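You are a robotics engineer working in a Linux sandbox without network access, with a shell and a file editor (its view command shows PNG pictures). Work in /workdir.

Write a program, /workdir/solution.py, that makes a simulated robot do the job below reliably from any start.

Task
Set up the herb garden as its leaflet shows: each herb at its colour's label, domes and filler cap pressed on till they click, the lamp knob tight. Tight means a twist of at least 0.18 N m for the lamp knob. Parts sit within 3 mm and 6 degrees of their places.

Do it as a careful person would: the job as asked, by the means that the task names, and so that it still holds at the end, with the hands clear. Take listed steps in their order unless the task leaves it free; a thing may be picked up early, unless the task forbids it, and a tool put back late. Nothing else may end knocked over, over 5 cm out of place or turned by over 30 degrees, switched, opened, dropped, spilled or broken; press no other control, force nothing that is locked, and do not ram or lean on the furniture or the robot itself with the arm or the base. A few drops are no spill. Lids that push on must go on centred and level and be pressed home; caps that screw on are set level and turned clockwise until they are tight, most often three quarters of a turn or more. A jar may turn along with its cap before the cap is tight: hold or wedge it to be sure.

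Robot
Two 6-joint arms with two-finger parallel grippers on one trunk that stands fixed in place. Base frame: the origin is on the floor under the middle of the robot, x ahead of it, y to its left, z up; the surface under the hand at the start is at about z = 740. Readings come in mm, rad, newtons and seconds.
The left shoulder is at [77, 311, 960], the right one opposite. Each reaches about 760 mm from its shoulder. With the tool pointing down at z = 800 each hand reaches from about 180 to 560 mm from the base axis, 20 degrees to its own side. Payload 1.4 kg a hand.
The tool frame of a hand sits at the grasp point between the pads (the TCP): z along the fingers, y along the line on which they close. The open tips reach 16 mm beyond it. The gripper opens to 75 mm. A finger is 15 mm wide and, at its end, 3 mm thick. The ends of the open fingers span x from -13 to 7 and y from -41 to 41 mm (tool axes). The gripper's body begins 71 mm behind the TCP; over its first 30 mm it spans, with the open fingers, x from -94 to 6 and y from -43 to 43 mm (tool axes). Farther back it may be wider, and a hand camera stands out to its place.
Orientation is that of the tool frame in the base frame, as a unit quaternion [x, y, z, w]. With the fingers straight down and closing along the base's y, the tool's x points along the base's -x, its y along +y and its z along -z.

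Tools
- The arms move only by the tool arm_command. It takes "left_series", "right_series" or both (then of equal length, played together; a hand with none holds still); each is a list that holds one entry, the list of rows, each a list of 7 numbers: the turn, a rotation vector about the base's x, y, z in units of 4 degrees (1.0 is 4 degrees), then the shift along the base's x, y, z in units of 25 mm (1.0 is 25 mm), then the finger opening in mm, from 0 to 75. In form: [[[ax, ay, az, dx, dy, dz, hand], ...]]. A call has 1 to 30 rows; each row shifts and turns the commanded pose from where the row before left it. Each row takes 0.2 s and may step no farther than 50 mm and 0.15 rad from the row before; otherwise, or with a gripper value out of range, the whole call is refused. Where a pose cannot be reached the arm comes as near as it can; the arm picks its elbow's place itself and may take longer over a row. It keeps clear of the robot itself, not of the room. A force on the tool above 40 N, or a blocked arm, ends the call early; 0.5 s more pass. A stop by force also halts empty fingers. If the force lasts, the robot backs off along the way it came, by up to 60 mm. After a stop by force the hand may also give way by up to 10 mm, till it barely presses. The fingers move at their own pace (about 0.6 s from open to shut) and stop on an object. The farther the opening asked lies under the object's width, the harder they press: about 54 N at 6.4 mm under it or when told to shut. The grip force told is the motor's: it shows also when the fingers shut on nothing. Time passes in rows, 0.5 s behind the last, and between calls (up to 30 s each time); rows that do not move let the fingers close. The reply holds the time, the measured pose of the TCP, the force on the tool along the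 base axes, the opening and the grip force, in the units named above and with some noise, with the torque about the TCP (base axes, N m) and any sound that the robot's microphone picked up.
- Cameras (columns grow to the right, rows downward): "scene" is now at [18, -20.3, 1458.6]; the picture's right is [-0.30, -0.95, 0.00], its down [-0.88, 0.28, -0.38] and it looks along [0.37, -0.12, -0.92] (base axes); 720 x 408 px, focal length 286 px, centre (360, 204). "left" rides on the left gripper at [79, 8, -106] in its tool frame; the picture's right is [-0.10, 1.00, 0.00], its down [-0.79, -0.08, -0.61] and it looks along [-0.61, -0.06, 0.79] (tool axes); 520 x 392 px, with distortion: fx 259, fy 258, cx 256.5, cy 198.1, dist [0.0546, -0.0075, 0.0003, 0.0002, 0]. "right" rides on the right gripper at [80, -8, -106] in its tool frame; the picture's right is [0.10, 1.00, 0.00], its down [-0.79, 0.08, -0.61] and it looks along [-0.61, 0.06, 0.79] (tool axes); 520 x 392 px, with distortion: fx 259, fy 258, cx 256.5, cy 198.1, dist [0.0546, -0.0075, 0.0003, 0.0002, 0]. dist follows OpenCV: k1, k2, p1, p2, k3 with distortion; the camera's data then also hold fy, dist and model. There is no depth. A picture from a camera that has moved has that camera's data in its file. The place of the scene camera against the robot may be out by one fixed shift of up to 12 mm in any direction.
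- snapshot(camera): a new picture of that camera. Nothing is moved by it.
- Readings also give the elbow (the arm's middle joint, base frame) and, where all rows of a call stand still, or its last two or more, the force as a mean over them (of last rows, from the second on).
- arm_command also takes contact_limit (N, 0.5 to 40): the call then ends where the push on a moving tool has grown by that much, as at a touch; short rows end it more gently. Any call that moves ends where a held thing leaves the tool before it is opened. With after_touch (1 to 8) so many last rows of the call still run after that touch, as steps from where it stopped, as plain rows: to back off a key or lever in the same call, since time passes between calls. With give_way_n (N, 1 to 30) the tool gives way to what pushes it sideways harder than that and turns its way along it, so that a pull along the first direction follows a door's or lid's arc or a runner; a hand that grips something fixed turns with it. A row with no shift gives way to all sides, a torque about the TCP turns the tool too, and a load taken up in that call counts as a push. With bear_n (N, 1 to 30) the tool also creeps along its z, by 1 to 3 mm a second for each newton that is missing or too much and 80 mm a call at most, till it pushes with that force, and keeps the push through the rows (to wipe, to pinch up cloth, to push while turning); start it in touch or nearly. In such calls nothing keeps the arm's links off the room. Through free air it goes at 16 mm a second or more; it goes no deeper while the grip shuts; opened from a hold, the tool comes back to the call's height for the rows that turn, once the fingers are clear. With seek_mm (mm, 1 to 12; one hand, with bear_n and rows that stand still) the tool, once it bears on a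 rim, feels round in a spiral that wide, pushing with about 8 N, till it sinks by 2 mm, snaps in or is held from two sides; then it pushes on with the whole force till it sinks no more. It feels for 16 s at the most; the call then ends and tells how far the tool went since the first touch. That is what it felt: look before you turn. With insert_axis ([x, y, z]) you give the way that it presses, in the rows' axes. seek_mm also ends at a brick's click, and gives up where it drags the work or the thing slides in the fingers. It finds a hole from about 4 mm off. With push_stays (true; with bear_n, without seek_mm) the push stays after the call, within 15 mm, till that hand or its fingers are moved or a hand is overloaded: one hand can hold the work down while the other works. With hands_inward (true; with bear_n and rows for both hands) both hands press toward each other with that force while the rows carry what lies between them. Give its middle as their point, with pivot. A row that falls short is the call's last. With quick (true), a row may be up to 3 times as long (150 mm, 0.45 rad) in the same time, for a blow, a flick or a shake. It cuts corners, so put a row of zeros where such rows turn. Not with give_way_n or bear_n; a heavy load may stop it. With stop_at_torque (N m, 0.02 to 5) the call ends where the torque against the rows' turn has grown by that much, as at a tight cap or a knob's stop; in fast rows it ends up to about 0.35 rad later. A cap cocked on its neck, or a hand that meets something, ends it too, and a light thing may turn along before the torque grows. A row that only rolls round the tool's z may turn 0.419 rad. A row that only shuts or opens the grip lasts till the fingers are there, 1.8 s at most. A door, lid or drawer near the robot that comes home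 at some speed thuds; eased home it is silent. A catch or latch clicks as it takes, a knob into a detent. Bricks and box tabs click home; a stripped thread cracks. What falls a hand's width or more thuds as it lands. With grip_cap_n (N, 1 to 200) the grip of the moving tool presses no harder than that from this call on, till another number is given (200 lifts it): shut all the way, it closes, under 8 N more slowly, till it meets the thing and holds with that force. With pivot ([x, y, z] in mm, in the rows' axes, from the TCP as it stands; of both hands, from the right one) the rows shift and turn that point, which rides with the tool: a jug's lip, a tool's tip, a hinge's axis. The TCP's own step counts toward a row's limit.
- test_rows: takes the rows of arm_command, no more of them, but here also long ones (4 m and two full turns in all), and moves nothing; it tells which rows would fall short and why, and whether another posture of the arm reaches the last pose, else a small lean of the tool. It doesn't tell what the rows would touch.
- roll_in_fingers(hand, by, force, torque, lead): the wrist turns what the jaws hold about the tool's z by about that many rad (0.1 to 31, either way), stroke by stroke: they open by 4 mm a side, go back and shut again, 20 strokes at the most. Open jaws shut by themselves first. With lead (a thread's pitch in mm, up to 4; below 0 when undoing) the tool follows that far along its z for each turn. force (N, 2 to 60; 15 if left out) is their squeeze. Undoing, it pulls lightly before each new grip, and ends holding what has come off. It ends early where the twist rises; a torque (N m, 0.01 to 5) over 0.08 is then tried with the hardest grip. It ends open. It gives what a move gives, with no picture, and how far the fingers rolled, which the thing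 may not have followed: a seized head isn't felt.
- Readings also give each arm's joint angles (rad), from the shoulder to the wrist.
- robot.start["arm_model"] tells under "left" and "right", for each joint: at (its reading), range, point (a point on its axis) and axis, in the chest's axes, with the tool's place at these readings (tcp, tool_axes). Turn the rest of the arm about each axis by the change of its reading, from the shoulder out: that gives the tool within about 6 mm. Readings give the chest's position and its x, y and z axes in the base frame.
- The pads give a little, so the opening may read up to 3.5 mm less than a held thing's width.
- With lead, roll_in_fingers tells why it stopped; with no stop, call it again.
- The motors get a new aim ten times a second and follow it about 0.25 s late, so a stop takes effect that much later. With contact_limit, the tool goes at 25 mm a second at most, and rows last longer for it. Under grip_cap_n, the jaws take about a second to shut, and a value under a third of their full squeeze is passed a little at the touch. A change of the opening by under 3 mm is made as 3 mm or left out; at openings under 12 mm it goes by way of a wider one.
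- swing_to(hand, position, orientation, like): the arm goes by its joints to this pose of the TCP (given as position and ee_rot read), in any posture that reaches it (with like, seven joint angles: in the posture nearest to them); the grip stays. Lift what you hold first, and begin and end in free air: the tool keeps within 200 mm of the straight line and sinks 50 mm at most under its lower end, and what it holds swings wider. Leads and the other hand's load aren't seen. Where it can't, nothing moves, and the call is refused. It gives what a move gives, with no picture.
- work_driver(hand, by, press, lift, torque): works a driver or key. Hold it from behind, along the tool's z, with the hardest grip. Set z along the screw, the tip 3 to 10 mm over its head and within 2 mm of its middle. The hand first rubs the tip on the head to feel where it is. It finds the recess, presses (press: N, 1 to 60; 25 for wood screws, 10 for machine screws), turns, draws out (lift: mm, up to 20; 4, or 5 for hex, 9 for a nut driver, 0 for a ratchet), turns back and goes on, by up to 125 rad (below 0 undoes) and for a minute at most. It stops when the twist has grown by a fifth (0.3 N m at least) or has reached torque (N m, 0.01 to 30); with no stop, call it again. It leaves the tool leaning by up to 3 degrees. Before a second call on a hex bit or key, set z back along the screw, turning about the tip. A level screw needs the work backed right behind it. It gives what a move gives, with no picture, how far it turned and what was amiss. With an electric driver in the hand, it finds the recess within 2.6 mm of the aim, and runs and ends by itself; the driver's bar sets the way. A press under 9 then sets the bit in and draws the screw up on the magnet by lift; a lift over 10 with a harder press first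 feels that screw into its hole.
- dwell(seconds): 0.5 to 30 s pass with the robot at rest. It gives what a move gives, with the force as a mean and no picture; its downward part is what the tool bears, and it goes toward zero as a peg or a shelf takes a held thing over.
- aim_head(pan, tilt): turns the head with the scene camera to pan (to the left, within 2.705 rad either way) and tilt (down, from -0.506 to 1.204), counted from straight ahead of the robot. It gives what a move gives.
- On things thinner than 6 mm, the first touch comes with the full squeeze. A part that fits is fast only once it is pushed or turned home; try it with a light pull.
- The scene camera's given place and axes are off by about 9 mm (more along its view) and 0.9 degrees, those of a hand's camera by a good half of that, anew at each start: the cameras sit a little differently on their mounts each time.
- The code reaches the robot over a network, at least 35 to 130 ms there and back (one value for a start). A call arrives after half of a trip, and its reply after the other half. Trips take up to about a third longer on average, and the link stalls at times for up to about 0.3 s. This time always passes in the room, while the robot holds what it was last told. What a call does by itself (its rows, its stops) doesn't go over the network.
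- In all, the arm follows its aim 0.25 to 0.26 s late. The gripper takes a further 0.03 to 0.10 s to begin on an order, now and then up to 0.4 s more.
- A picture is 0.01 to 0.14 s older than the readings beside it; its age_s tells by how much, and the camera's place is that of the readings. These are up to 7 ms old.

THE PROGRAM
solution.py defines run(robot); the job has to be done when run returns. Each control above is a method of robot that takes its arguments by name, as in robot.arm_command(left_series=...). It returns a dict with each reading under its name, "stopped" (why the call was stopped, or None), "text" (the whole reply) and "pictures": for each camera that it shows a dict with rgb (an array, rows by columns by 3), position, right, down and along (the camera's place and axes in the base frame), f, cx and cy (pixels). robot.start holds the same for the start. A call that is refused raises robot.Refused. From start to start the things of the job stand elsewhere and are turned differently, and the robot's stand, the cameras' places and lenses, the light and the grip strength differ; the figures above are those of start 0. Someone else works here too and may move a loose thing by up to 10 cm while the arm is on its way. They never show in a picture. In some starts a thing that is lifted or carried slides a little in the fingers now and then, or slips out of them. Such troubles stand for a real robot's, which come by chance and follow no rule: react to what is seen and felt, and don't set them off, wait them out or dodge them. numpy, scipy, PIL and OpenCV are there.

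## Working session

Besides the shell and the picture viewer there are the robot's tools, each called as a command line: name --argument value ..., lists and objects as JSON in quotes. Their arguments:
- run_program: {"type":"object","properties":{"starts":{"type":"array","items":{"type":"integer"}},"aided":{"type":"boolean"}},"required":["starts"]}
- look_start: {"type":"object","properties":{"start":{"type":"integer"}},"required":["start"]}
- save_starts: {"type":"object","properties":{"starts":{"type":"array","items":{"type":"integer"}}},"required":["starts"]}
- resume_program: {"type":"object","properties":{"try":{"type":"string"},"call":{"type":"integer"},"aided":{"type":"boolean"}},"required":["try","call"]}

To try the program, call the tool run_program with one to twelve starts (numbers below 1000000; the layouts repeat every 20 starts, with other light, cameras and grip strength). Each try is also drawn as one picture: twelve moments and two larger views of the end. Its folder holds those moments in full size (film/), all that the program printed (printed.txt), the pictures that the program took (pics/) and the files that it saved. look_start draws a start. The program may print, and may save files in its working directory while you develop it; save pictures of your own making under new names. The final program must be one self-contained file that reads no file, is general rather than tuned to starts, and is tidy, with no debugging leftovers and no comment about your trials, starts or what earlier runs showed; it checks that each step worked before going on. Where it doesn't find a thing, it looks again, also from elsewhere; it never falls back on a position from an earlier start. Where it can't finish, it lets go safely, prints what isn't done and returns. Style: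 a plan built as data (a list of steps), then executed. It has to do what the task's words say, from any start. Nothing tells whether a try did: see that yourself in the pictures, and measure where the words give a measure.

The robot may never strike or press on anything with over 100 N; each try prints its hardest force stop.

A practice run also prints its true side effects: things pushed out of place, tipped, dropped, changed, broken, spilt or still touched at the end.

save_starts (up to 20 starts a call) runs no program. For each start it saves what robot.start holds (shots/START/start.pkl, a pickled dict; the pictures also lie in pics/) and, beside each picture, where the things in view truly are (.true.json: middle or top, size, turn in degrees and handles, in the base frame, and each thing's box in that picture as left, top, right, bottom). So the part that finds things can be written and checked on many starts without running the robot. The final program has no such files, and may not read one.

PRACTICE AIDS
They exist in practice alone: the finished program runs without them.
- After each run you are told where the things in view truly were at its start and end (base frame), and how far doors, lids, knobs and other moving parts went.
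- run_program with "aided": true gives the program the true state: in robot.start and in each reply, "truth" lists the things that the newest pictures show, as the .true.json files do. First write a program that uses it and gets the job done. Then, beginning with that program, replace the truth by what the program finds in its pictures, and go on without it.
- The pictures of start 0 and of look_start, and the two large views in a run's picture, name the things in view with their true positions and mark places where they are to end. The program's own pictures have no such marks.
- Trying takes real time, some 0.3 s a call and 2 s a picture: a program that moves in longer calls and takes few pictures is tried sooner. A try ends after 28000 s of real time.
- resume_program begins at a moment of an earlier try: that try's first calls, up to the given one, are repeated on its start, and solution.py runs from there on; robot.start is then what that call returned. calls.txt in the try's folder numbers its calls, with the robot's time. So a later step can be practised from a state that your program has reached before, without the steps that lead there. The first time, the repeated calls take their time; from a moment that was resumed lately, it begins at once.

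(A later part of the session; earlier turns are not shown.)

```bash
cd /workdir; cat src/f_bench.py
```

```text
from d_sight import *
from e_arm import *

# ---------------------------------------------------------------- what stands where

REGION = np.array([(300.0, -420), (690, 420)])
HEAD_VIEWS = [(0, 0.95), (0.35, 1.15), (-0.35, 1.15)]
HAND_VIEWS = [((350, 200, 245), 0, 12, 0), ((380, 230, 175), 0, 8, 75), ((470, 220, 200), 0, 15, 30), ((420, 190, 190), -65, 10, 50)]
PARKED = (300, 370, 275)
SLIDE = np.diag([1, 0.4, 3, *np.radians([1.0, 4.0, 1.0])])     # how a part may shift between fingers that close along y


class Bench:
    """The things on the table, kept up from pictures."""

    def __init__(self, robot):
        self.robot, self.things, self.level = robot, [], TABLE
        self.arms = [Arm(robot, side) for side in ("left", "right")]
        self.herbs = self.extent = self.home = self.site = self.picture = None
        self.chance = np.random.default_rng(0)

    def named(self, name):
        return [thing for thing in self.things if thing.name == name]

    def one(self, name):
        return self.named(name)[0]

    def group(self, thing):
        """The thing and all that is built onto it."""
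        return [thing] + [member for other in self.things if other.host is thing for member in self.group(other)]

    def standing(self, but=()):
        return [thing for thing in self.things if not (thing.lost or thing in but or any(thing is arm.held for arm in self.arms))]

    def idle(self):
        return [arm for arm in self.arms if not arm.held]

    def screens(self, arm):
        """What hides things from a hand's camera: the hand itself, and what the other one holds."""
        loads = [other.held for other in self.arms if other.held and other is not arm]
        return hand_parts(arm.pose, arm.width) + [Thing("load", load.pose, load.shape) for load in loads]

    def nearest(self, place):
        return min(self.idle(), key=lambda arm: abs(place[1] - arm.chain.points[0, 1]))

    def hush(self):
        for arm in self.arms:
            arm.heard = ""

    def clicked(self):
        return any("snap" in arm.heard for arm in self.arms)

    def snap(self, camera):
        reply = self.robot.snapshot(camera=camera)
        for arm in self.arms:
            arm.heard += reply["text"]
        self.picture = Picture(reply["pictures"][camera])
        return self.picture

    def spot(self, arm, place, yaw=0, tilt=0):
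        """The tool's pose at a place given for the left hand, as a height over the table."""
        return pose(np.multiply(place, (1, arm.sign, 1)) + self.level * UP, pointing(yaw * arm.sign, tilt))

    def find(self, picture, name, region, known, screens=(), wanted=1):
        """Upright things of this name in the picture that aren't among the known ones, the clearest first."""
        kind, rated = KIT[name], []
        for shape in [kind.shape] + [MAST_IN_STAND] * (name == "mast"):
            for score, T in search(picture, shape, kind.folds, pose(self.level * UP), *region, wanted + 1):
                thing = Thing(name, T, shape)
                if score > 0.2 and not any(other.covers(thing) for other in known if other.kind.count):
                    free = Freedom([thing], loose(4, 0, 0, 8 * bool(kind.folds)))
                    share, count = fit([(picture, [thing], screens)], [free], (5, 3), (2, 2), placed=False)[thing]
                    rated.append((score + share * count / (count + 4), Thing(name, thing.pose)))
        found = []
        for merit, thing in sorted(rated, key=lambda pair: -pair[0]):
            if merit > 0.9 and len(found) < wanted and not any(other.covers(thing) for other in found):
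                found.append(thing)
        return found

    def lacking(self):
        return [name for name, kind in KIT.items() if len(self.named(name)) < kind.count]

    def gather(self, picture, screens=()):
        """Adds the parts that are still lacking."""
        for name in self.lacking():
            for thing in self.find(picture, name, REGION, self.things, screens, KIT[name].count - len(self.named(name))):
                self.things.append(thing)
                if name in STANDS_IN:
                    thing.stand = Thing(STANDS_IN[name], thing.pose)
                    self.things.append(thing.stand)

    def calibrate(self, arm, shots):
        """Finds how the camera sits on the hand, from the fingers in these (picture, opening)."""
        views = [(picture, [Thing("finger", pose((0, side * width / 2, 0)), FINGERS[side]) for side in (1, -1)],
                  [Thing("hand", np.eye(4), BODY)]) for picture, width in shots]
        pictures = [picture for picture, _ in shots]
        for picture in pictures:
            picture.pose = arm.mount
        mount = Freedom(pictures, loose(4, 4, 0.5, 0.5), arm.mount[:3, 3])
        scatter(views[0], mount, 1)
        fit(views, [mount], (6, 5, 4), (3, 2, 2), placed=False)
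        arm.mount = pictures[0].pose

    def adjust(self, views):
        """Sets the cameras and the things right together."""
        stands = [thing.stand for thing in self.things]
        groups = [[thing] + [thing.stand] * bool(thing.stand) for thing in self.things if thing not in stands]
        fit(views, [Freedom([picture, *hand], loose(8, 8, 2, 2), picture.pose[:3, 3]) for picture, _, hand in views]
            + [Freedom(group, loose(6, 0, 0, 4 * bool(group[0].kind.folds))) for group in groups], (5, 4, 3), (3, 2, 2))
        points = np.vstack([carry(thing.pose, thing.shape.points) for thing in self.things if thing.kind.count])
        self.extent = np.array([points.min(0), points.max(0)])[:, :2]

    def add_mat(self, views):
        """Takes the rim of the mat, on whose middle the kit lies, as a landmark if it shows."""
        mat, rated = Thing("mat", np.eye(4)), []
        views = [(picture, [mat], self.things + hand) for picture, _, hand in views]
        for offset in itertools.product((-7, 3), repeat=2):
            mat.pose = pose((*self.extent.mean(0) + offset, self.level), about("z", yaw_of(self.one("tank").pose)))
            fit(views, [Freedom([mat], loose(5, 0, 0, 2))], (6, 5, 4), (3, 2))
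            merit = np.mean([np.prod(Outline(*view, True).agreement()[mat]) for view in views])
            rated.append((merit, mat.pose))
        mat.pose = best(rated)
        print("  mat", [round(m) for m, _ in rated])
        if max(merit for merit, _ in rated) > 30:
            self.things.append(mat)

    def survey(self):
        """Finds all the parts, how the hands' cameras sit, and how the arms err."""
        for arm in self.arms:
            arm.glide(arm.line(self.spot(arm, PARKED), 35))
        for pan, tilt in HEAD_VIEWS:
            self.robot.aim_head(pan=pan, tilt=tilt)
            scene = self.snap("scene")
            if self.things:
                refit((scene, self.things, []), Freedom([scene], loose(5, 5, 1, 1), scene.pose[:3, 3]), (0, 1))
            self.gather(scene)
            if not self.lacking():
                break
        if len(self.things) < 3:
            raise Trouble("the kit is not to be seen")
        views, stops = [(scene, self.things, [])], []
        for arm in self.arms:
            shots = []
            for place, yaw, tilt, opening in HAND_VIEWS:
                arm.opening = opening
                arm.glide(arm.leaning(arm.line(self.spot(arm, place, yaw, tilt), 35)))
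                arm.fingers(opening)
                shots.append((self.snap(arm.side), arm.width, arm.q, arm.pose))
            arm.glide(arm.line(self.spot(arm, PARKED), 35))
            self.calibrate(arm, [shot[:2] for shot in shots])
            for picture, width, q, tool in shots:
                picture.pose, hand = tool @ arm.mount, hand_parts(tool, width)
                shares = refit((picture, self.things, hand), Freedom([picture, *hand], loose(8, 8, 2.5, 2.5), picture.pose[:3, 3]), (1, 1.5, 2))
                print("  view", round(share_of(shares, self.things, 200)[0], 2), between(tool, picture.pose @ inverse(arm.mount)) * np.repeat([1, 57], 3))
                self.gather(picture, hand)
                views.append((picture, self.things, hand))
                stops.append((arm, q, tool, picture))
        if self.lacking():
            raise Trouble("not found: " + ", ".join(self.lacking()))
        self.adjust(views)
        self.add_mat(views)
        self.adjust(views)
        self.read_labels(scene)
        shift = np.mean([between(picture.pose @ inverse(arm.mount), tool)[:3] for arm, _, tool, picture in stops], 0)
        move(self.things, pose(shift))
        self.level, self.extent = self.level + shift[2], self.extent + shift[:2]
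        for arm, q, _, picture in stops:
            arm.learn(q, pose(shift) @ picture.pose @ inverse(arm.mount))
        self.home = self.one("tank").pose
        self.site = pose(self.one("deck").pose[:3, 3] + (4, 0, 0), self.home[:3, :3])

    def read_labels(self, picture):
        """Which herb belongs in which hole."""
        deck = self.one("deck")
        spots = np.array([(x + dx, y + dy, DECK_TOP) for x, y in LABELS for dx in (-2, 0, 2) for dy in range(-15, 16, 3)])
        seen = hues(picture.sample(picture.project(carry(deck.pose, spots)))).reshape(len(LABELS), -1, 3)[..., 1:].mean(1)
        seen = unit(seen - hues(GREY)[1:])
        self.herbs = max(itertools.permutations(HERBS),
                         key=lambda order: np.sum(seen * unit(hues([HERBS[herb] for herb in order])[:, 1:] - hues(GREY)[1:])))
        deck.shape = Shape(deck_solids(self.herbs))

    def freedom(self, thing):
        """How a thing that is in focus may be out."""
        turn = 1.5 * bool(thing.kind.folds or not thing.upright)
        if thing.in_stand:
            return Freedom([thing], loose(0.5, 0, 0.3, turn), thing.pose[:3, 3])
        play = 0.5 * bool(thing.host or abs(thing.pose[2, 3] - self.level) > 1)
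        return Freedom(self.group(thing), loose(1.5, play, play, turn))

    def find_again(self, thing, screens, share):
        """Looks round a thing that shows badly, and moves it to where it shows clearly better."""
        group, was = self.group(thing), thing.pose
        others = self.standing(group)
        view, rated = (self.picture, group, others + screens), [(max(0.6, share + 0.3), was)]

        def weigh(shares):
            share, count = share_of(shares, group)
            rated.append((share * (count > 20), thing.pose))

        if not thing.in_stand:
            weigh(refit(view, Freedom(group, loose(4, 0, 0, 4 * bool(thing.kind.folds))), (0, 2)))
        for found in self.find(self.picture, thing.name, np.clip(was[:2, 3] + [[-130], [130]], *REGION), others, screens):
            if not (thing.stand and np.linalg.norm(between(thing.stand.pose, found.pose)[:3]) < 25):
                turn = yaw_of(was) - yaw_of(found.pose)
                move(group, found.pose @ pose(turn=about("z", (turn, 0, 180 * round(turn / 180))[thing.kind.folds])) @ inverse(thing.pose))
                weigh(fit([view], [self.freedom(thing)], (3, 2)))
        move(group, best(rated) @ inverse(thing.pose))
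        if apart(was, thing.pose) > 1: print("  moved", thing.name, round(share, 2), [round(float(m), 2) for m, _ in rated], between(was, thing.pose)[:3])

    def align(self, arm, hand, landmarks, focus, placed):
        """Sets the hand right by the landmarks, then all that its picture shows together."""
        picture, things, held = self.picture, self.standing(), [arm.held] if arm.held else []
        camera = Freedom([picture, *hand, *held], arm.spread(), arm.pose[:3, 3])
        refit((picture, landmarks, self.standing(landmarks) + hand + held), camera, (0, 1.5, 4), -0.15)
        shares, freedoms = Outline(picture, things, hand + held, True).agreement(), []
        for thing in (thing for thing in things if not thing.host and thing is not placed):
            share, count = share_of(shares, self.group(thing))
            if thing.kind.count and (share < 0.5 and count > 8 if thing is focus else share < 0.2 and count > 30):
                self.find_again(thing, hand + held, share)
            if thing is not focus and count > 8:
                freedoms.append(Freedom(self.group(thing), loose(0.5, 0, 0, 0.3 * bool(thing.kind.folds))))
        sought = [self.freedom(focus)] if focus else []
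        sought += [Freedom([placed], loose(0.5, 2, 1.5, 2 * bool(placed.kind.folds)))] if placed else []
        shares = fit([(picture, things + held, hand)], [camera, *sought, *freedoms], (4, 3, 2, 2))
        for free in freedoms:
            free.go(0.2 * free.moved)
        return shares

    def look(self, arm, focus=None, placed=None):
        """Sets the arm, what it holds and the thing in focus right by a picture from the hand; a part just placed
        may lie any way. Tells how well each thing shows, and at how many points."""
        picture, things, held = self.snap(arm.side), self.standing(), [arm.held] if arm.held else []
        picture.pose, hand = arm.pose @ arm.mount, self.screens(arm)
        movers, rated = [picture, *hand, *held, *things], []
        were = [mover.pose for mover in movers]
        for doubted in ([], self.group(focus)) if focus else [[]]:
            put(movers, were)
            shares = self.align(arm, hand, self.standing(doubted), focus, placed)
            rated.append((share_of(shares, things, 200)[0], (shares, [mover.pose for mover in movers])))
            if rated[0][0] > 0.68:
                break
        shares, poses = best(rated)
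        if share_of(shares, things, 200)[0] < 0.3:
            put(movers, were)
            return shares
        put(movers, poses)
        arm.correct(picture.pose @ inverse(arm.mount))
        if held and not arm.held.shape.clear:
            slide = Freedom(held, np.kron(np.eye(2), about("z", yaw_of(arm.pose))) @ SLIDE, carry(arm.pose, PAD))
            refit((picture, held, things + hand), slide, (0, 2), 0.15, 0.55)
            arm.grasp = inverse(arm.pose) @ arm.held.pose
        return shares
```

```bash
cd /workdir; cat src/d_sight.py
```

```text
from b_kit import *

# ---------------------------------------------------------------- fitting outlines to a picture

PRIOR = 1.5                                               # what a pose's spread counts for beside one clear edge point


def loose(shift, rise, lean, yaw):
    """How far a pose may be out: mm along the table and upright, degrees about a level and the upright axis."""
    return np.diag(np.r_[shift, shift, rise, np.radians([lean, lean, yaw])])


class Outline:
    """The edges of some things that a picture should show; screens only hide them. Once the things are nearly
    placed, the colours of bare metal and of the background are taken from the picture.
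    A row holds: the thing's number, a point and its edge's direction, the contrast across it, and which way is outward."""

    def __init__(self, picture, things, screens=(), placed=False):
        self.picture, self.things = picture, things
        eye, parts = picture.pose[:3, 3], []
        for k, thing in enumerate(things):
            edge, along = thing.shape.outline(carry(inverse(thing.pose), eye), picture.focal[0], 2.5)
            a, b = thing.shape.points[thing.shape.ends[edge]].transpose(1, 0, 2)
            parts.append(np.c_[np.full(len(edge), k), a + (b - a) * along[:, None], unit(b - a), np.zeros((len(edge), 5))])
        self.rows = np.vstack(parts)
        local = carry(inverse(picture.pose), self.lines()[0])
        self.rows = self.rows[picture.inside(picture.pixels(local)) & (np.abs(local[:, :2]).max(1) < 1.5 * local[:, 2] - 20)]
        if not len(self.rows):
            return
        points, pixels, normals = self.lines()
        rays = picture.rays(np.r_[pixels + 0.5 * normals, pixels - 0.5 * normals])
        solid = [(thing.shape, thing.pose) for thing in [*things, *screens]]
        depth, colour, owner = (a.reshape((2, -1) + a.shape[1:]) for a in cast(solid, eye, rays))
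        if placed:
            beyond = picture.sample(np.stack([pixels + 3.5 * normals, pixels - 3.5 * normals]))
            unknown = np.array([shape.shiny for shape, _ in solid] + [True])[owner]
            colour = np.where(unknown[..., None], beyond[..., :3], colour)
        glass = np.array([shape.clear for shape, _ in solid] + [False])[owner]
        self.rows[:, 7:10] = (colour[0] - colour[1]) * ~glass.any(0)[:, None]
        self.rows[:, 10] = 60.0 * (1 * glass[0] - glass[1]) * (owner.min(0) < 0)
        self.rows[:, 11] = (1 * (owner[1] == self.owner) - (owner[0] == self.owner)) * (0.5 + glass.any(0))
        clear = depth.max(0) > np.linalg.norm(points - eye, axis=1) - 3
        screened = np.any((owner >= len(things)) & (depth < np.linalg.norm(points - eye, axis=1) + 3), 0)
        self.rows = self.rows[clear & ~screened & (np.linalg.norm(self.rows[:, 7:11], axis=1) > 12)]

    @property
    def owner(self):
        return self.rows[:, 0].astype(int)

    def lines(self):
        """Where the samples are now: in space, in the picture, and the normals of their edges there."""
        T = np.array([thing.pose for thing in self.things])[self.owner]
        points = np.einsum("nij,nj->ni", T[:, :3, :3], self.rows[:, 1:4]) + T[:, :3, 3]
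        pixels = self.picture.project(points)
        ahead = self.picture.project(points + 0.1 * np.einsum("nij,nj->ni", T[:, :3, :3], self.rows[:, 4:7]))
        return points, pixels, unit(ahead - pixels)[:, ::-1] * [1, -1]

    def measure(self, reach):
        """Per sample: the offset of the likeliest edge, and its weight."""
        return self.picture.edges(*self.lines()[1:], self.rows[:, 7:11], reach)

    def motions(self, freedoms):
        """How each sample moves in the picture with each of the freedoms' steps."""
        points, pixels, _ = self.lines()
        slope = np.stack([self.picture.project(points + 0.01 * e) - pixels for e in np.eye(3)], -1) / 0.01
        columns = []
        for free in freedoms:
            sign = np.array([thing in free.group for thing in self.things], float)[self.owner] - (self.picture in free.group)
            columns.append(sign[:, None, None] * np.dstack([slope, np.cross((points - free.centre)[:, None], slope)]) @ free.spread)
        return np.dstack(columns)

    def agreement(self):
        """Per thing: the share of its samples that lie on an edge, and their number."""
        if not len(self.rows):
            return {thing: (0.0, 0) for thing in self.things}
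        offset, weight = self.measure(2)
        strength = np.minimum(np.linalg.norm(self.rows[:, 7:11], axis=1), 80)
        hit = (np.abs(offset) < 1.1) * np.minimum(weight / np.minimum(strength / 130, 0.5), 1)
        good, total, count = (np.bincount(self.owner, w, len(self.things)) for w in (hit * strength, strength, None))
        return {thing: (good[k] / max(total[k], 1), count[k]) for k, thing in enumerate(self.things)}


def share_of(shares, things, most=np.inf):
    """How well some things show together, each counting for so many points at most; and at how many points."""
    share, count = np.transpose([shares[thing] for thing in things])
    count = np.minimum(count, most)
    return share @ count / max(count.sum(), 1), count.sum()


def move(group, change):
    for member in group:
        member.pose = change @ member.pose


def put(group, poses):
    for member, T in zip(group, poses):
        member.pose = T


class Freedom:
    """Things and pictures that may move as one, turning about a centre; moved counts in units of the spread."""

    def __init__(self, group, spread, centre=None):
        self.group, self.spread, self.moved = group, spread, np.zeros(6)
        self.centre = group[0].middle if centre is None else centre

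    def go(self, moved):
        was, now = (nudged(pose(self.centre), self.spread @ step) for step in (self.moved, moved))
        move(self.group, now @ inverse(was))
        self.moved = moved


def fit(views, freedoms, *stages, placed=True):
    """Lays things' outlines on the edges in some views (picture, things, screens), and tells how the last view agrees.
    Each stage draws the outlines anew and lists how far off edges are sought. Things may look a little swollen or shrunk."""
    for reaches in stages:
        outlines = [Outline(*view, placed) for view in views]
        swell = block_diag(*[outline.rows[:, 11:] * np.eye(len(outline.things))[outline.owner] for outline in outlines])
        swell = swell[:, swell.any(0)]
        for reach in reaches if len(swell) > 5 else ():
            seen = [outline for outline in outlines if len(outline.rows)]
            offset, weight = np.hstack([outline.measure(reach) for outline in seen])
            J = np.c_[np.vstack([np.einsum("ni,nik->nk", outline.lines()[2], outline.motions(freedoms)) for outline in seen]), swell]
            moved, step = np.concatenate([free.moved for free in freedoms] + [np.zeros(swell.shape[1])]), np.zeros(J.shape[1])
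            for _ in range(5):
                trust = weight / (1 + ((offset - J @ step) / (0.3 * reach)) ** 2)
                step = np.linalg.solve(J.T @ (J * trust[:, None]) + PRIOR * np.eye(len(step)), J.T @ (trust * offset) - PRIOR * moved)
            for k, free in enumerate(freedoms):
                free.go((moved + step)[6 * k:6 * k + 6])
    return outlines[-1].agreement()


def scatter(view, free, width):
    """Tries thousands of moves of a freedom, so many spreads wide and then ever closer round the best, for the one
    that lays most samples on edges."""
    outline = Outline(*view)
    if len(outline.rows) < 12:
        return
    draw, picture = np.random.default_rng(0), outline.picture
    chance = np.bincount(outline.owner)[outline.owner] ** -0.5
    use = draw.choice(len(chance), min(len(chance), 160), replace=False, p=chance / chance.sum())
    pixels, normals = (a[use, None] for a in outline.lines()[1:])
    motions, contrast, elite = outline.motions([free])[use], unit(outline.rows[use, 7:11]), np.zeros((1, 6))
    for count, size, blur in ((6000, 1, 2), (2000, 0.35, 1.6), (1500, 0.15, 1.2), (1000, 0.06, 1)):
        tries = np.r_[elite, elite[draw.integers(len(elite), size=count)] + draw.normal(0, width * size, (count, 6))]
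        at, soft = pixels + (motions @ (tries - free.moved).T).swapaxes(1, 2), picture.blurred(blur)
        change = picture.sample(at + 1.4 * blur * normals, soft) - picture.sample(at - 1.4 * blur * normals, soft)
        merit = np.tanh(np.einsum("nkc,nc->nk", change, contrast) / 30).mean(0) - 0.015 * np.linalg.norm(tries, axis=1) / width
        elite = tries[np.argsort(-merit)[:12]]
    free.go(elite[0])


def refit(view, free, widths, bonus=0.0, least=0.0):
    """Searches ever wider till the view agrees well, and keeps what agrees best for how far it moves things.
    A move has to gain the bonus, and to reach the least share. Tells the agreement."""
    start, shares = free.moved, Outline(*view, True).agreement()
    rated = [(max(share_of(shares, view[1], 200)[0] + bonus, least), (start, shares))]
    for width in widths:
        if max(merit for merit, _ in rated) < 0.7:
            free.go(start)
            if width:
                scatter(view, free, width)
            shares = fit([view], [free], (3, 3) if width else (5, 4), (3, 2))
            rated.append((share_of(shares, view[1], 200)[0] - min(0.02 * np.linalg.norm(free.moved), 0.3), (free.moved, shares)))
    moved, shares = best(rated)
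    free.go(moved)
    return shares


# ---------------------------------------------------------------- searching a picture

@functools.lru_cache(maxsize=None)
def template(shape, azimuth, elevation):
    """Points on a shape and just outside its outline as seen from that side (degrees), the shape's hues there,
    and what each point counts for when it shows that hue."""
    right, up, back = (about("z", azimuth + 90) @ about("x", 90 - elevation)).T
    flat = (shape.points - shape.middle) @ np.c_[right, up]
    low, high = flat.min(0), flat.max(0)
    margin = 3 + 0.1 * (high - low).min()
    counts = np.round(np.sqrt(260 * (high - low + 2 * margin) / (high - low + 2 * margin)[::-1])).astype(int)
    u, v = np.meshgrid(*map(np.linspace, low - margin, high + margin, counts))
    board = shape.middle + u.reshape(-1, 1) * right + v.reshape(-1, 1) * up
    eye = shape.middle + 600 * back
    rays = unit(board - eye)
    depth, colour, owner = cast([(shape, np.eye(4))], eye, rays)
    on = owner == 0
    distance = np.linalg.norm(board[~on, None] - board[on], axis=2)
    rim = np.abs(distance.min(1) - margin) < 0.6 * margin
    shades = hues(np.r_[colour[on], colour[on][distance[rim].argmin(1)]])
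    worth = 1.05 - kinship(hues(MAT), shades)
    worth[:on.sum()] /= worth[:on.sum()].sum()
    worth[on.sum():] /= -worth[on.sum():].sum() / 0.8
    return np.r_[(eye + rays * depth[:, None])[on], board[~on][rim]], shades, worth


def likeness(picture, shape, poses, blur):
    """How well the picture's colours show the shape at each of these poses (1 at best)."""
    view = unit(np.einsum("nji,nj->ni", poses[:, :3, :3], picture.pose[:3, 3] - poses[:, :3, 3]) - shape.middle)
    sides = np.round(np.degrees(np.c_[np.arctan2(view[:, 1], view[:, 0]) / 20, np.arcsin(view[:, 2]) / 12])).astype(int)
    local, soft, score = inverse(picture.pose) @ poses, hues(picture.blurred(blur)), np.zeros(len(poses))
    for side in np.unique(sides, axis=0):
        use = np.flatnonzero(np.all(sides == side, 1))
        points, shades, worth = template(shape, 20 * side[0], 12 * side[1])
        pixels = picture.pixels((points @ local[use, :3, :3].swapaxes(1, 2) + local[use, None, :3, 3]).astype(np.float32))
        score[use] = np.where(picture.inside(pixels, 0), kinship(picture.sample(pixels, soft), shades), 0.3) @ worth
    return score


def search(picture, shape, folds, stance, low, high, wanted, ground=None):
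    """The likeliest poses of a shape that rests in `stance` somewhere between the corners low and high.
    ground tells at what height it would rest at each of some poses."""
    girth = np.ptp(carry(stance, shape.points)[:, :2], axis=0).min()
    step, turn = 2 + min(girth / 5, 12), np.radians(min(30, 1500 / shape.radius))
    eye = picture.pose[:3, 3]
    yaws = np.arange(0, 2 * np.pi / folds, turn) if folds else [0]
    grid = np.stack(np.meshgrid(np.arange(low[0], high[0], step), np.arange(low[1], high[1], step), yaws), -1).reshape(-1, 3)

    def poses(places):
        T = np.tile(np.eye(4), (len(places), 1, 1))
        yaw = places[:, 2] if folds else np.arctan2(eye[1] - places[:, 1], eye[0] - places[:, 0])
        T[:, :2, 3], T[:, :3, :3] = places[:, :2], Rotation.from_rotvec(yaw[:, None] * UP).as_matrix()
        T = T @ stance
        T[:, 2, 3] = ground(T) if ground else stance[2, 3]
        return T

    middles = carry(inverse(picture.pose), (poses(grid) @ np.r_[shape.middle, 1])[:, :3])
    seen = picture.inside(picture.pixels(middles)) & (np.abs(middles[:, :2]).max(1) < 1.5 * middles[:, 2] - 30)
    if not seen.any():
        return []
    grid, scale = grid[seen], picture.focal[0] / np.median(middles[seen, 2])
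    peaks = []
    for place in grid[np.argsort(-likeness(picture, shape, poses(grid), 0.15 * step * scale))[:2000]]:
        if len(peaks) < 2 * wanted + 6 and all(np.hypot(*(place - other)[:2]) > 1.5 * step or abs(place[2] - other[2]) > 1.5 * turn for other in peaks):
            peaks.append(place)
    peaks = np.array(peaks)
    pattern = np.stack(np.meshgrid([0, -step, step], [0, -step, step], [0, -turn, turn] if folds else [0]), -1).reshape(-1, 3)
    for size in (0.6, 0.4, 0.25, 0.12):
        near = peaks[:, None] + size * pattern
        score = likeness(picture, shape, poses(near.reshape(-1, 3)), 0).reshape(len(peaks), -1)
        peaks = near[np.arange(len(peaks)), score.argmax(1)]
    return sorted(zip(score.max(1), poses(peaks)), key=lambda found: -found[0])


def slanted(picture, shape, T, ground):
    """The likeliest pose near T for a shape that may lean on other things; ground tells at what height it would rest."""
    draw, elite = np.random.default_rng(0), T[None]
    for size in (1, 0.7, 0.5, 0.3, 0.2, 0.1):
        steps = draw.normal(0, size * np.array([shape.radius / 5, shape.radius / 5, 0, 0.4, 0.4, 0.15]), (500, 6))
        poses = elite[draw.integers(len(elite), size=len(steps))] @ pose(shape.middle)
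        poses[:, :3, 3] += steps[:, :3]
        poses[:, :3, :3] = Rotation.from_rotvec(steps[:, 3:]).as_matrix() @ poses[:, :3, :3]
        poses = poses @ pose(-shape.middle)
        poses[:, 2, 3] = ground(poses) + draw.normal(0, 2, len(poses))
        poses = np.r_[elite, poses]
        elite = poses[np.argsort(-likeness(picture, shape, poses, 2 * size))[:10]]
    return elite[0]
```

```bash
cd /workdir; cat dev/ed.py; cat solution.py; cat dev/st.sh; cat dev/t56.py; cat dev/lk.py
```

```text
def edit(path,*pairs):
    path='/workdir/'+path; s=open(path).read()
    for a,b in zip(pairs[::2],pairs[1::2]):
        assert a in s,(path,a)
        s=s.replace(a,b)
    open(path,'w').write(s)
import sys,os; sys.path[:0]=['/workdir/src','/workdir/dev']
import numpy as np, harness, i_job
_a=i_job.attempt
def attempt(bench, words, action, *arguments):
    for _ in range(1 if words.startswith('find') else 2):
        try:
            action(bench, *arguments); return True
        except (i_job.Trouble, bench.robot.Refused) as trouble:
            i_job.print(f"{words}: {trouble}"); harness.log(bench.robot.last['text'][:900])
    return False
i_job.attempt=attempt
def run(robot):
    harness.main(robot,last=1)
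#!/bin/bash
# st.sh RUN_START step [maxlines] [width]
awk -v s="$2" '/^== STEP/{p=($3==s)} p' /workdir/runs/$(printf %03d ${1%_*})_start${1#*_}/log.txt | sed -E 's/ fix\[([^ ]+ [^ ]+ [^ ]+)[^]]*\]/ f[\1]/' | cut -c1-${4:-200} | head -${3:-40}
"""replay pairs of glances after a loss: t56.py name RUN_START [k]"""
import sys,re,time
from lk import *
name=sys.argv[1]
for r in sys.argv[2:]:
    run=path(r); ns=[]; armed=False
    for l in open(run+'/log.txt'):
        if re.match(r'\d+ \d+s glance',l): ns.append(int(l.split()[0]))
        if l.startswith('SOUGHT'):
            if l.split()[1]==name and not armed:
                armed=' False ' in l; print(r,l.strip())
                use=ns[:2] if armed else ns[-2:]; views=[]
                for n in use:
                    B,a,f,p=load(run,n); harness._look(B,a) if 0 else J.Bench.look(B,a); views.append((B.picture,B.standing()+B.screens(a)))
                t=[t for t in B.things if t.lost and t.name==name][0]; rel=Relief(B,[a.held for a in B.arms]); t0=time.time()
                print('  true',[(carry(B.F,e['centre']).round().tolist(),e.get('tilt')) for e in B.robot.truth if e['name'].startswith(NAMES[name])])
                f=lambda rated:[(round(float(m),2),round(lean_of(T)),carry(T,t.shape.middle).round().astype(int).tolist()) for m,T in rated[:4]]
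                rated=guesses(B,rel,t,views[0],t.middle,150,[t.pose]); print('  first',f(rated))
                rated+=guesses(B,rel,t,views[1],carry(rated[0][1],t.shape.middle),25); print('  secnd',f(rated[5:]))
                res=sorted((rate(rel,t,T,views,loose(4,4,6,8)) for _,T in rated),key=lambda p:-p[0]); print('  both ',f(res),'%.0fs'%(time.time()-t0))
            ns=[]
"""lk.py RUN n... : redo these looks with the present code and draw them (n suffixed with r: raw picture)"""
import sys,glob
from harness import *
from vis import grid
class Fake:
    n=clock=0
    def snapshot(s,camera): s.last=dict(text='',pictures={camera:s.raw}); return s.last
def load(run,n):
    raw,b,k,f,p,truth=pickle.load(open('%s/looks/%04d.pkl'%(run,n),'rb')); R=Fake(); R.raw,R.truth,R.n=unpack(raw),truth,n; B=loads(b,R)
    return B,B.arms[k],None if f is None else B.things[f],None if p is None else B.things[p]
def path(r): return glob.glob('/workdir/runs/%s_start%s'%(r.split('_')[0].zfill(3),r.split('_')[1]))[0]
if __name__=='__main__':
    ims=[]
    for n in sys.argv[2:]:
        B,a,f,p=load(path(sys.argv[1]),int(n.rstrip('r'))); B.look(a,f,p)
        o=Outline(B.picture,B.standing()+[a.held]*bool(a.held),hand_parts(a.pose,a.width),True)
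        if n[-1]=='r': o.rows=o.rows[:0]
        im=draw(o,1.5 if len(sys.argv)<7 else 1); cv2.putText(im,n,(5,25),0,0.9,(0,255,255),2); ims.append(im)
    cv2.imwrite('/workdir/pics/m.png',grid(ims,2 if len(ims)<5 else 3))
```

```bash
cd /workdir; cat src/a_geom.py
```

```text
import contextlib
import dataclasses
import functools
import itertools

import cv2
import numpy as np
from scipy.linalg import block_diag
from scipy.ndimage import maximum_filter1d
from scipy.spatial import ConvexHull
from scipy.spatial.transform import Rotation

# ---------------------------------------------------------------- poses (4 x 4, mm)

UP = np.array([0.0, 0.0, 1.0])
TABLE = 745.0                                             # roughly; the pictures tell the rest


def pose(at=(0, 0, 0), turn=None):
    T = np.eye(4)
    T[:3, 3] = at
    if turn is not None:
        T[:3, :3] = turn
    return T


def spin(vector):
    return cv2.Rodrigues(np.asarray(vector, float))[0]


def spin_of(turn):
    return Rotation.from_matrix(turn[:3, :3]).as_rotvec()


def about(axis, degrees):
    return spin(np.eye(3)["xyz".index(axis)] * np.radians(degrees))


def inverse(T):
    return pose(-T[:3, :3].T @ T[:3, 3], T[:3, :3].T)


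def carry(T, points):
    return np.asarray(points, float) @ T[:3, :3].T + T[:3, 3]


def nudged(T, step):
    """T shifted by step[:3] and turned about its own origin by step[3:], in the outer axes."""
    return pose(T[:3, 3] + step[:3], spin(step[3:]) @ T[:3, :3])


def between(A, B):
    """The step that nudges A to B."""
    return np.r_[B[:3, 3] - A[:3, 3], spin_of(B[:3, :3] @ A[:3, :3].T)]


def blend(A, B, share):
    """A pose so far on the way from A to B, never turning through the back."""
    a, b = (pose(T[:3, 3], about("z", -yaw_of(T)) @ T[:3, :3]) for T in (A, B))
    yaw = np.radians(yaw_of(A) + share * (yaw_of(B) - yaw_of(A)))
    return nudged(nudged(a, share * between(a, b)), np.r_[0, 0, 0, yaw * UP])


def apart(A, B):
    """How far two poses differ, in mm at a hand's breadth from their origins."""
    return np.linalg.norm(between(A, B) * np.repeat([1, 100], 3))


def yaw_of(T):
    return np.degrees(np.arctan2(-T[0, 1], T[1, 1]))


def lean_of(T):
    return np.degrees(np.arccos(np.clip(T[2, 2], -1, 1)))


def raised(T, height):
    return pose(height * UP) @ T


def lying(T, level):
    """The pose, flat on the table."""
    return pose((*T[:2, 3], level), about("z", yaw_of(T)))


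def unit(v):
    return v / (np.linalg.norm(v, axis=-1, keepdims=True) + 1e-12)


def best(rated):
    """Of some (merit, item), the item with the greatest merit."""
    return max(rated, key=lambda pair: pair[0])[1]


# ---------------------------------------------------------------- shapes

MAT, GLASS, SHEEN = (122, 98, 80), (134, 134, 120), (200, 185, 165)


def ring(radius, z, half=(0, 0), at=(0, 0), n=10):
    """The line at `radius` round a rectangle of `half` sides: a circle, a rounded or (n = 0) a sharp rectangle."""
    points = []
    for k, sign in enumerate(np.array([(1, 1), (-1, 1), (-1, -1), (1, -1)])):
        if n == 0:
            points.append(sign * (np.array(half) + radius))
            continue
        for a in (k + np.arange(n + any(half)) / n) * np.pi / 2:
            points.append(sign * half + radius * np.array([np.cos(a), np.sin(a)]))
    return np.c_[np.array(points) + at, np.full(len(points), float(z))]


def sweep(profile, half=(0, 0), at=(0, 0), n=10, tube=False):
    """A solid from rings (radius, z), listed from the bottom out, up and in again."""
    rings = [ring(r, z, half, at, n) for r, z in profile]
    m, count = len(rings[0]), len(rings)
    faces = []
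    for k in range(count if tube else count - 1):
        a, b = k * m, (k + 1) % count * m
        for i in range(m):
            j = (i + 1) % m
            faces += [(a + i, a + j, b + j), (a + i, b + j, b + i)]
    if not tube:
        top = (count - 1) * m
        for i in range(1, m - 1):
            faces += [(0, i + 1, i), (top, top + i, top + i + 1)]
    return np.vstack(rings), np.array(faces)


def block(half, low, high, at=(0, 0)):
    return sweep([(0, low), (0, high)], half, at, 0)


def frame(half, wall, low, high, at=(0, 0)):
    return sweep([(0, low), (wall, low), (wall, high), (0, high)], half, at, 0, True)


def hull(points):
    points = np.array(points, float)
    h = ConvexHull(points, qhull_options="QJ")
    faces = h.simplices.copy()
    a, b, c = points[faces].transpose(1, 0, 2)
    flip = np.sum(np.cross(b - a, c - a) * h.equations[:, :3], 1) < 0
    faces[flip] = faces[flip, ::-1]
    return points, faces


def patch(line):
    """A flat mark that looks up: a label, or the mouth of a hole."""
    return line + 0.02 * UP, np.array([(0, i, i + 1) for i in range(1, len(line) - 1)])


class Shape:
    """Coloured solids; gives the edges that a camera would see, and what a ray meets."""

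    def __init__(self, solids):
        self.clear, self.shiny = solids[0][0] == GLASS, solids[0][0] == SHEEN
        starts = np.cumsum([0] + [len(points) for _, (points, _) in solids])
        self.points = np.vstack([points for _, (points, _) in solids])
        self.faces = np.vstack([faces + start for (_, (_, faces)), start in zip(solids, starts)])
        self.colours = np.vstack([np.tile(colour, (len(faces), 1)) for colour, (_, faces) in solids]).astype(float)
        a, b, c = self.points[self.faces].transpose(1, 0, 2)
        self.normals = unit(np.cross(b - a, c - a))
        sides = {}
        for k, face in enumerate(self.faces.tolist()):
            for i, j in zip(face, face[1:] + face[:1]):
                sides[i, j] = k
        edges = np.array([(i, j, k, sides.get((j, i), k)) for (i, j), k in sides.items() if i < j or (j, i) not in sides])
        bend = np.sum(self.normals[edges[:, 2]] * self.normals[edges[:, 3]], 1)
        bend[edges[:, 2] == edges[:, 3]] = 0
        edges, self.sharp = edges[bend < 0.99999], bend[bend < 0.99999] < 0.6
        self.ends, self.left, self.right = edges[:, :2], self.normals[edges[:, 2]], self.normals[edges[:, 3]]
        self.middle = (self.points.min(0) + self.points.max(0)) / 2
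        self.radius = np.linalg.norm(self.points - self.middle, axis=1).max()

    def depth(self, turn):
        """How far it reaches below its origin when turned so."""
        return -(self.points @ turn[2, :3]).min()

    def outline(self, eye, focal, spacing):
        """Edge numbers and places along them, about `spacing` pixels apart, seen from `eye`."""
        a, b = self.points[self.ends].transpose(1, 0, 2)
        sight = eye - (a + b) / 2
        distance = np.maximum(np.linalg.norm(sight, axis=1), 30)
        left, right = np.sum(self.left * sight, 1) > 0, np.sum(self.right * sight, 1) > 0
        seen = np.flatnonzero((left != right) | (self.sharp & left & right))
        length = np.linalg.norm(np.cross((b - a)[seen], unit(sight[seen])), axis=1) * focal / distance[seen]
        total = np.r_[0, np.cumsum(length)]
        marks = np.arange(spacing / 2, total[-1], spacing)
        k = np.searchsorted(total, marks) - 1
        return seen[k], (marks - total[k]) / length[k]

    @functools.lru_cache(maxsize=None)
    def skin(self, spacing):
        """Points all over the faces, about so far apart."""
        found = []
        for a, b, c in self.points[self.faces]:
            n = int(np.linalg.norm([b - a, c - b, a - c], axis=1).max() / spacing * 2) + 1
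            i, j = np.nonzero(np.add.outer(range(n + 1), range(n + 1)) <= n)
            found.append(a + np.outer(i / n, b - a) + np.outer(j / n, c - a))
        found = np.vstack([self.points] + found)
        return found[np.unique(np.round(found / spacing), axis=0, return_index=True)[1]]

    def cast(self, eye, rays):
        """For unit rays from `eye`: the numbers of those that meet a face, how far off, and which face."""
        towards = self.middle - eye
        near = np.flatnonzero(towards @ towards - np.maximum(rays @ towards, 0) ** 2 < self.radius ** 2)
        front = np.flatnonzero(np.sum((self.points[self.faces[:, 0]] - eye) * self.normals, 1) < 0)
        if not len(near) or not len(front):
            return near[:0], near[:0], near[:0]
        a, b, c = (self.points[self.faces[front]] - eye).transpose(1, 0, 2)
        u, v, w = (rays[near] @ np.cross(p, q).T for p, q in ((b, a), (c, b), (a, c)))
        i, j = np.nonzero((u >= 0) & (v >= 0) & (w >= 0))
        return near[i], np.sum(a * np.cross(c, b), 1)[j] / (u[i, j] + v[i, j] + w[i, j] + 1e-9), front[j]


class Ground(Shape):
    """The mat: its rim is a landmark, and it hides nothing."""

    def outline(self, eye, focal, spacing):
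        return super().outline(eye, focal, 2.5 * spacing)

    def cast(self, eye, rays):
        return np.zeros((3, 0), int)


def cast(things, eye, rays):
    """Distance, shaded colour and number (-1: none) of the first thing on each ray; things are (shape, pose)."""
    depth, colour, owner = np.full(len(rays), 1e4), np.tile(np.array(MAT, float), (len(rays), 1)), np.full(len(rays), -1)
    for k, (shape, T) in enumerate(things):
        i, far, face = shape.cast(carry(inverse(T), eye), rays @ T[:3, :3])
        order = np.argsort(-far)
        order = order[far[order] < depth[i[order]]]
        i, face = i[order], face[order]
        depth[i], owner[i] = far[order], k
        colour[i] = shape.colours[face] * (1 - (0.15 if shape.clear else 0.38) * (1 - shape.normals[face] @ T[2, :3]))[:, None]
    return depth, colour, owner


# ---------------------------------------------------------------- pictures

def hues(colour):
    """Log brightness, redness and yellowness."""
    red, green, blue = np.moveaxis(np.maximum(np.asarray(colour, np.float32)[..., :3], 0), -1, 0)
    total = red + green + blue + 60
    return np.stack([np.log(total), (red - green) / total, (green - blue) / total], -1)


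def kinship(seen, expected):
    """From 1 for hues that the same stuff shows in some light, to 0."""
    miss, vivid = (seen - expected) ** 2, 0.022 + 0.3 * np.linalg.norm(expected[..., 1:], axis=-1)
    return np.exp(-0.5 * (miss[..., 0] / 0.3 ** 2 + (miss[..., 1] + miss[..., 2]) / vivid ** 2))


class Picture:
    """tone holds the colours, balanced on the mat, and as a fourth channel the green tint of clear plastic."""

    def __init__(self, data):
        self.rgb = np.asarray(data["rgb"])
        self.height, self.width = self.rgb.shape[:2]
        self.focal = np.array([data["f"], data.get("fy", data["f"])], float)
        self.centre = np.array([data["cx"], data["cy"]], float) - 0.5 * ("dist" not in data)
        self.dist = np.array(data.get("dist", np.zeros(5)), float)
        axes = np.array([data["right"], data["down"], data["along"]], float).T
        self.told = pose(data["position"], Rotation.from_matrix(axes).as_matrix())
        self.pose = self.told
        tone = cv2.GaussianBlur(self.rgb.astype(np.float32), (0, 0), 0.6)
        grid = np.mgrid[4:self.width:6, 4:self.height:6].reshape(2, -1).T
        x, y, _ = self.on_level(grid, TABLE).T
        colours = tone[grid[:, 1], grid[:, 0]][(np.abs(x - 480) < 200) & (np.abs(y) < 360)]
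        mat = np.array(MAT) * (0.97, 1.04, 1.08)
        for width in (0.03, 0.02, 0.015, 0.015):
            weight = np.exp(-0.5 * np.sum(((hues(colours) - hues(mat)) / [10 * width, width, width]) ** 2, 1))
            mat = (weight @ colours + 10 * mat) / (weight.sum() + 10)
        tone *= MAT / mat
        tint = cv2.GaussianBlur(np.clip(-2000 * hues(tone)[..., 1], -160, 10), (0, 0), 1.2)
        self.tone = np.dstack([tone, tint])

    def blurred(self, sigma):
        return cv2.GaussianBlur(self.tone, (0, 0), max(sigma, 0.1))

    def pixels(self, local):
        """Pixels of points given in the camera's frame."""
        flat = local[..., :2] / np.maximum(local[..., 2:], 1e-3)
        r2 = np.minimum(np.sum(flat ** 2, -1, keepdims=True), 3)
        k1, k2, p1, p2, k3 = self.dist
        x, y = flat[..., :1], flat[..., 1:]
        skew = np.concatenate([2 * p1 * x * y + p2 * (r2 + 2 * x * x), p1 * (r2 + 2 * y * y) + 2 * p2 * x * y], -1)
        return (flat * (1 + r2 * (k1 + r2 * (k2 + r2 * k3))) + skew) * self.focal + self.centre

    def project(self, points):
        return self.pixels(carry(inverse(self.pose), points))

    def rays(self, pixels):
        K = np.array([[self.focal[0], 0, self.centre[0]], [0, self.focal[1], self.centre[1]], [0, 0, 1]])
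        flat = cv2.undistortPoints(np.asarray(pixels, float).reshape(-1, 1, 2), K, self.dist)[:, 0]
        return unit(np.c_[flat, np.ones(len(flat))] @ self.pose[:3, :3].T)

    def on_level(self, pixels, z):
        rays, eye = self.rays(pixels), self.pose[:3, 3]
        return eye + rays * ((z - eye[2]) / np.minimum(rays[:, 2:], -1e-3))

    def inside(self, pixels, border=3):
        return np.all((pixels > border) & (pixels < [self.width - 1 - border, self.height - 1 - border]), -1)

    def sample(self, pixels, image=None):
        pixels = np.asarray(pixels, np.float32)
        grid = pixels.reshape(len(pixels), -1, 2)
        image = self.tone if image is None else image
        out = np.vstack([cv2.remap(image, g[..., 0], g[..., 1], cv2.INTER_LINEAR, borderMode=cv2.BORDER_REPLICATE)
                         for g in np.array_split(grid, len(grid) // 30000 + 1)])
        return out.reshape(pixels.shape[:-1] + image.shape[2:])

    def edges(self, pixels, normals, contrast, reach, floor=2.0):
        """For each point the offset of the likeliest edge along its normal, and that edge's weight (0: none)."""
        steps = np.arange(-reach - 1, reach + 1.01, 0.5)
        line = pixels[:, None] + steps[:, None] * normals[:, None]
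        side = 1.2 * normals[:, None, ::-1] * [1, -1]
        colour = (self.sample(line - side) + self.sample(line) + self.sample(line + side)) / 3
        change = colour[:, 2:] - colour[:, :-2]
        known = np.linalg.norm(contrast, axis=1, keepdims=True) > 12
        slope = np.where(known, np.einsum("nkc,nc->nk", change, unit(contrast)), np.linalg.norm(change[..., :3], axis=2)) / 3 ** 0.5
        before, at, after, steps = slope[:, :-2], slope[:, 1:-1], slope[:, 2:], steps[2:-2]
        peak = (at >= before) & (at > after) & (at > floor)
        merit = peak * np.sqrt(np.abs(at)) * np.exp(-0.5 * (steps / (0.6 * reach)) ** 2)
        row, k = np.arange(len(pixels)), merit.argmax(1)
        before, at, after = before[row, k], at[row, k], after[row, k]
        offset = steps[k] + 0.25 * (after - before) / np.maximum(2 * at - before - after, 1e-6)
        found = peak[row, k]
        return np.where(found, offset, 0), found * np.where(known[:, 0], 1, 0.3) * at ** 2 / (at ** 2 + (2.5 * floor) ** 2)
```

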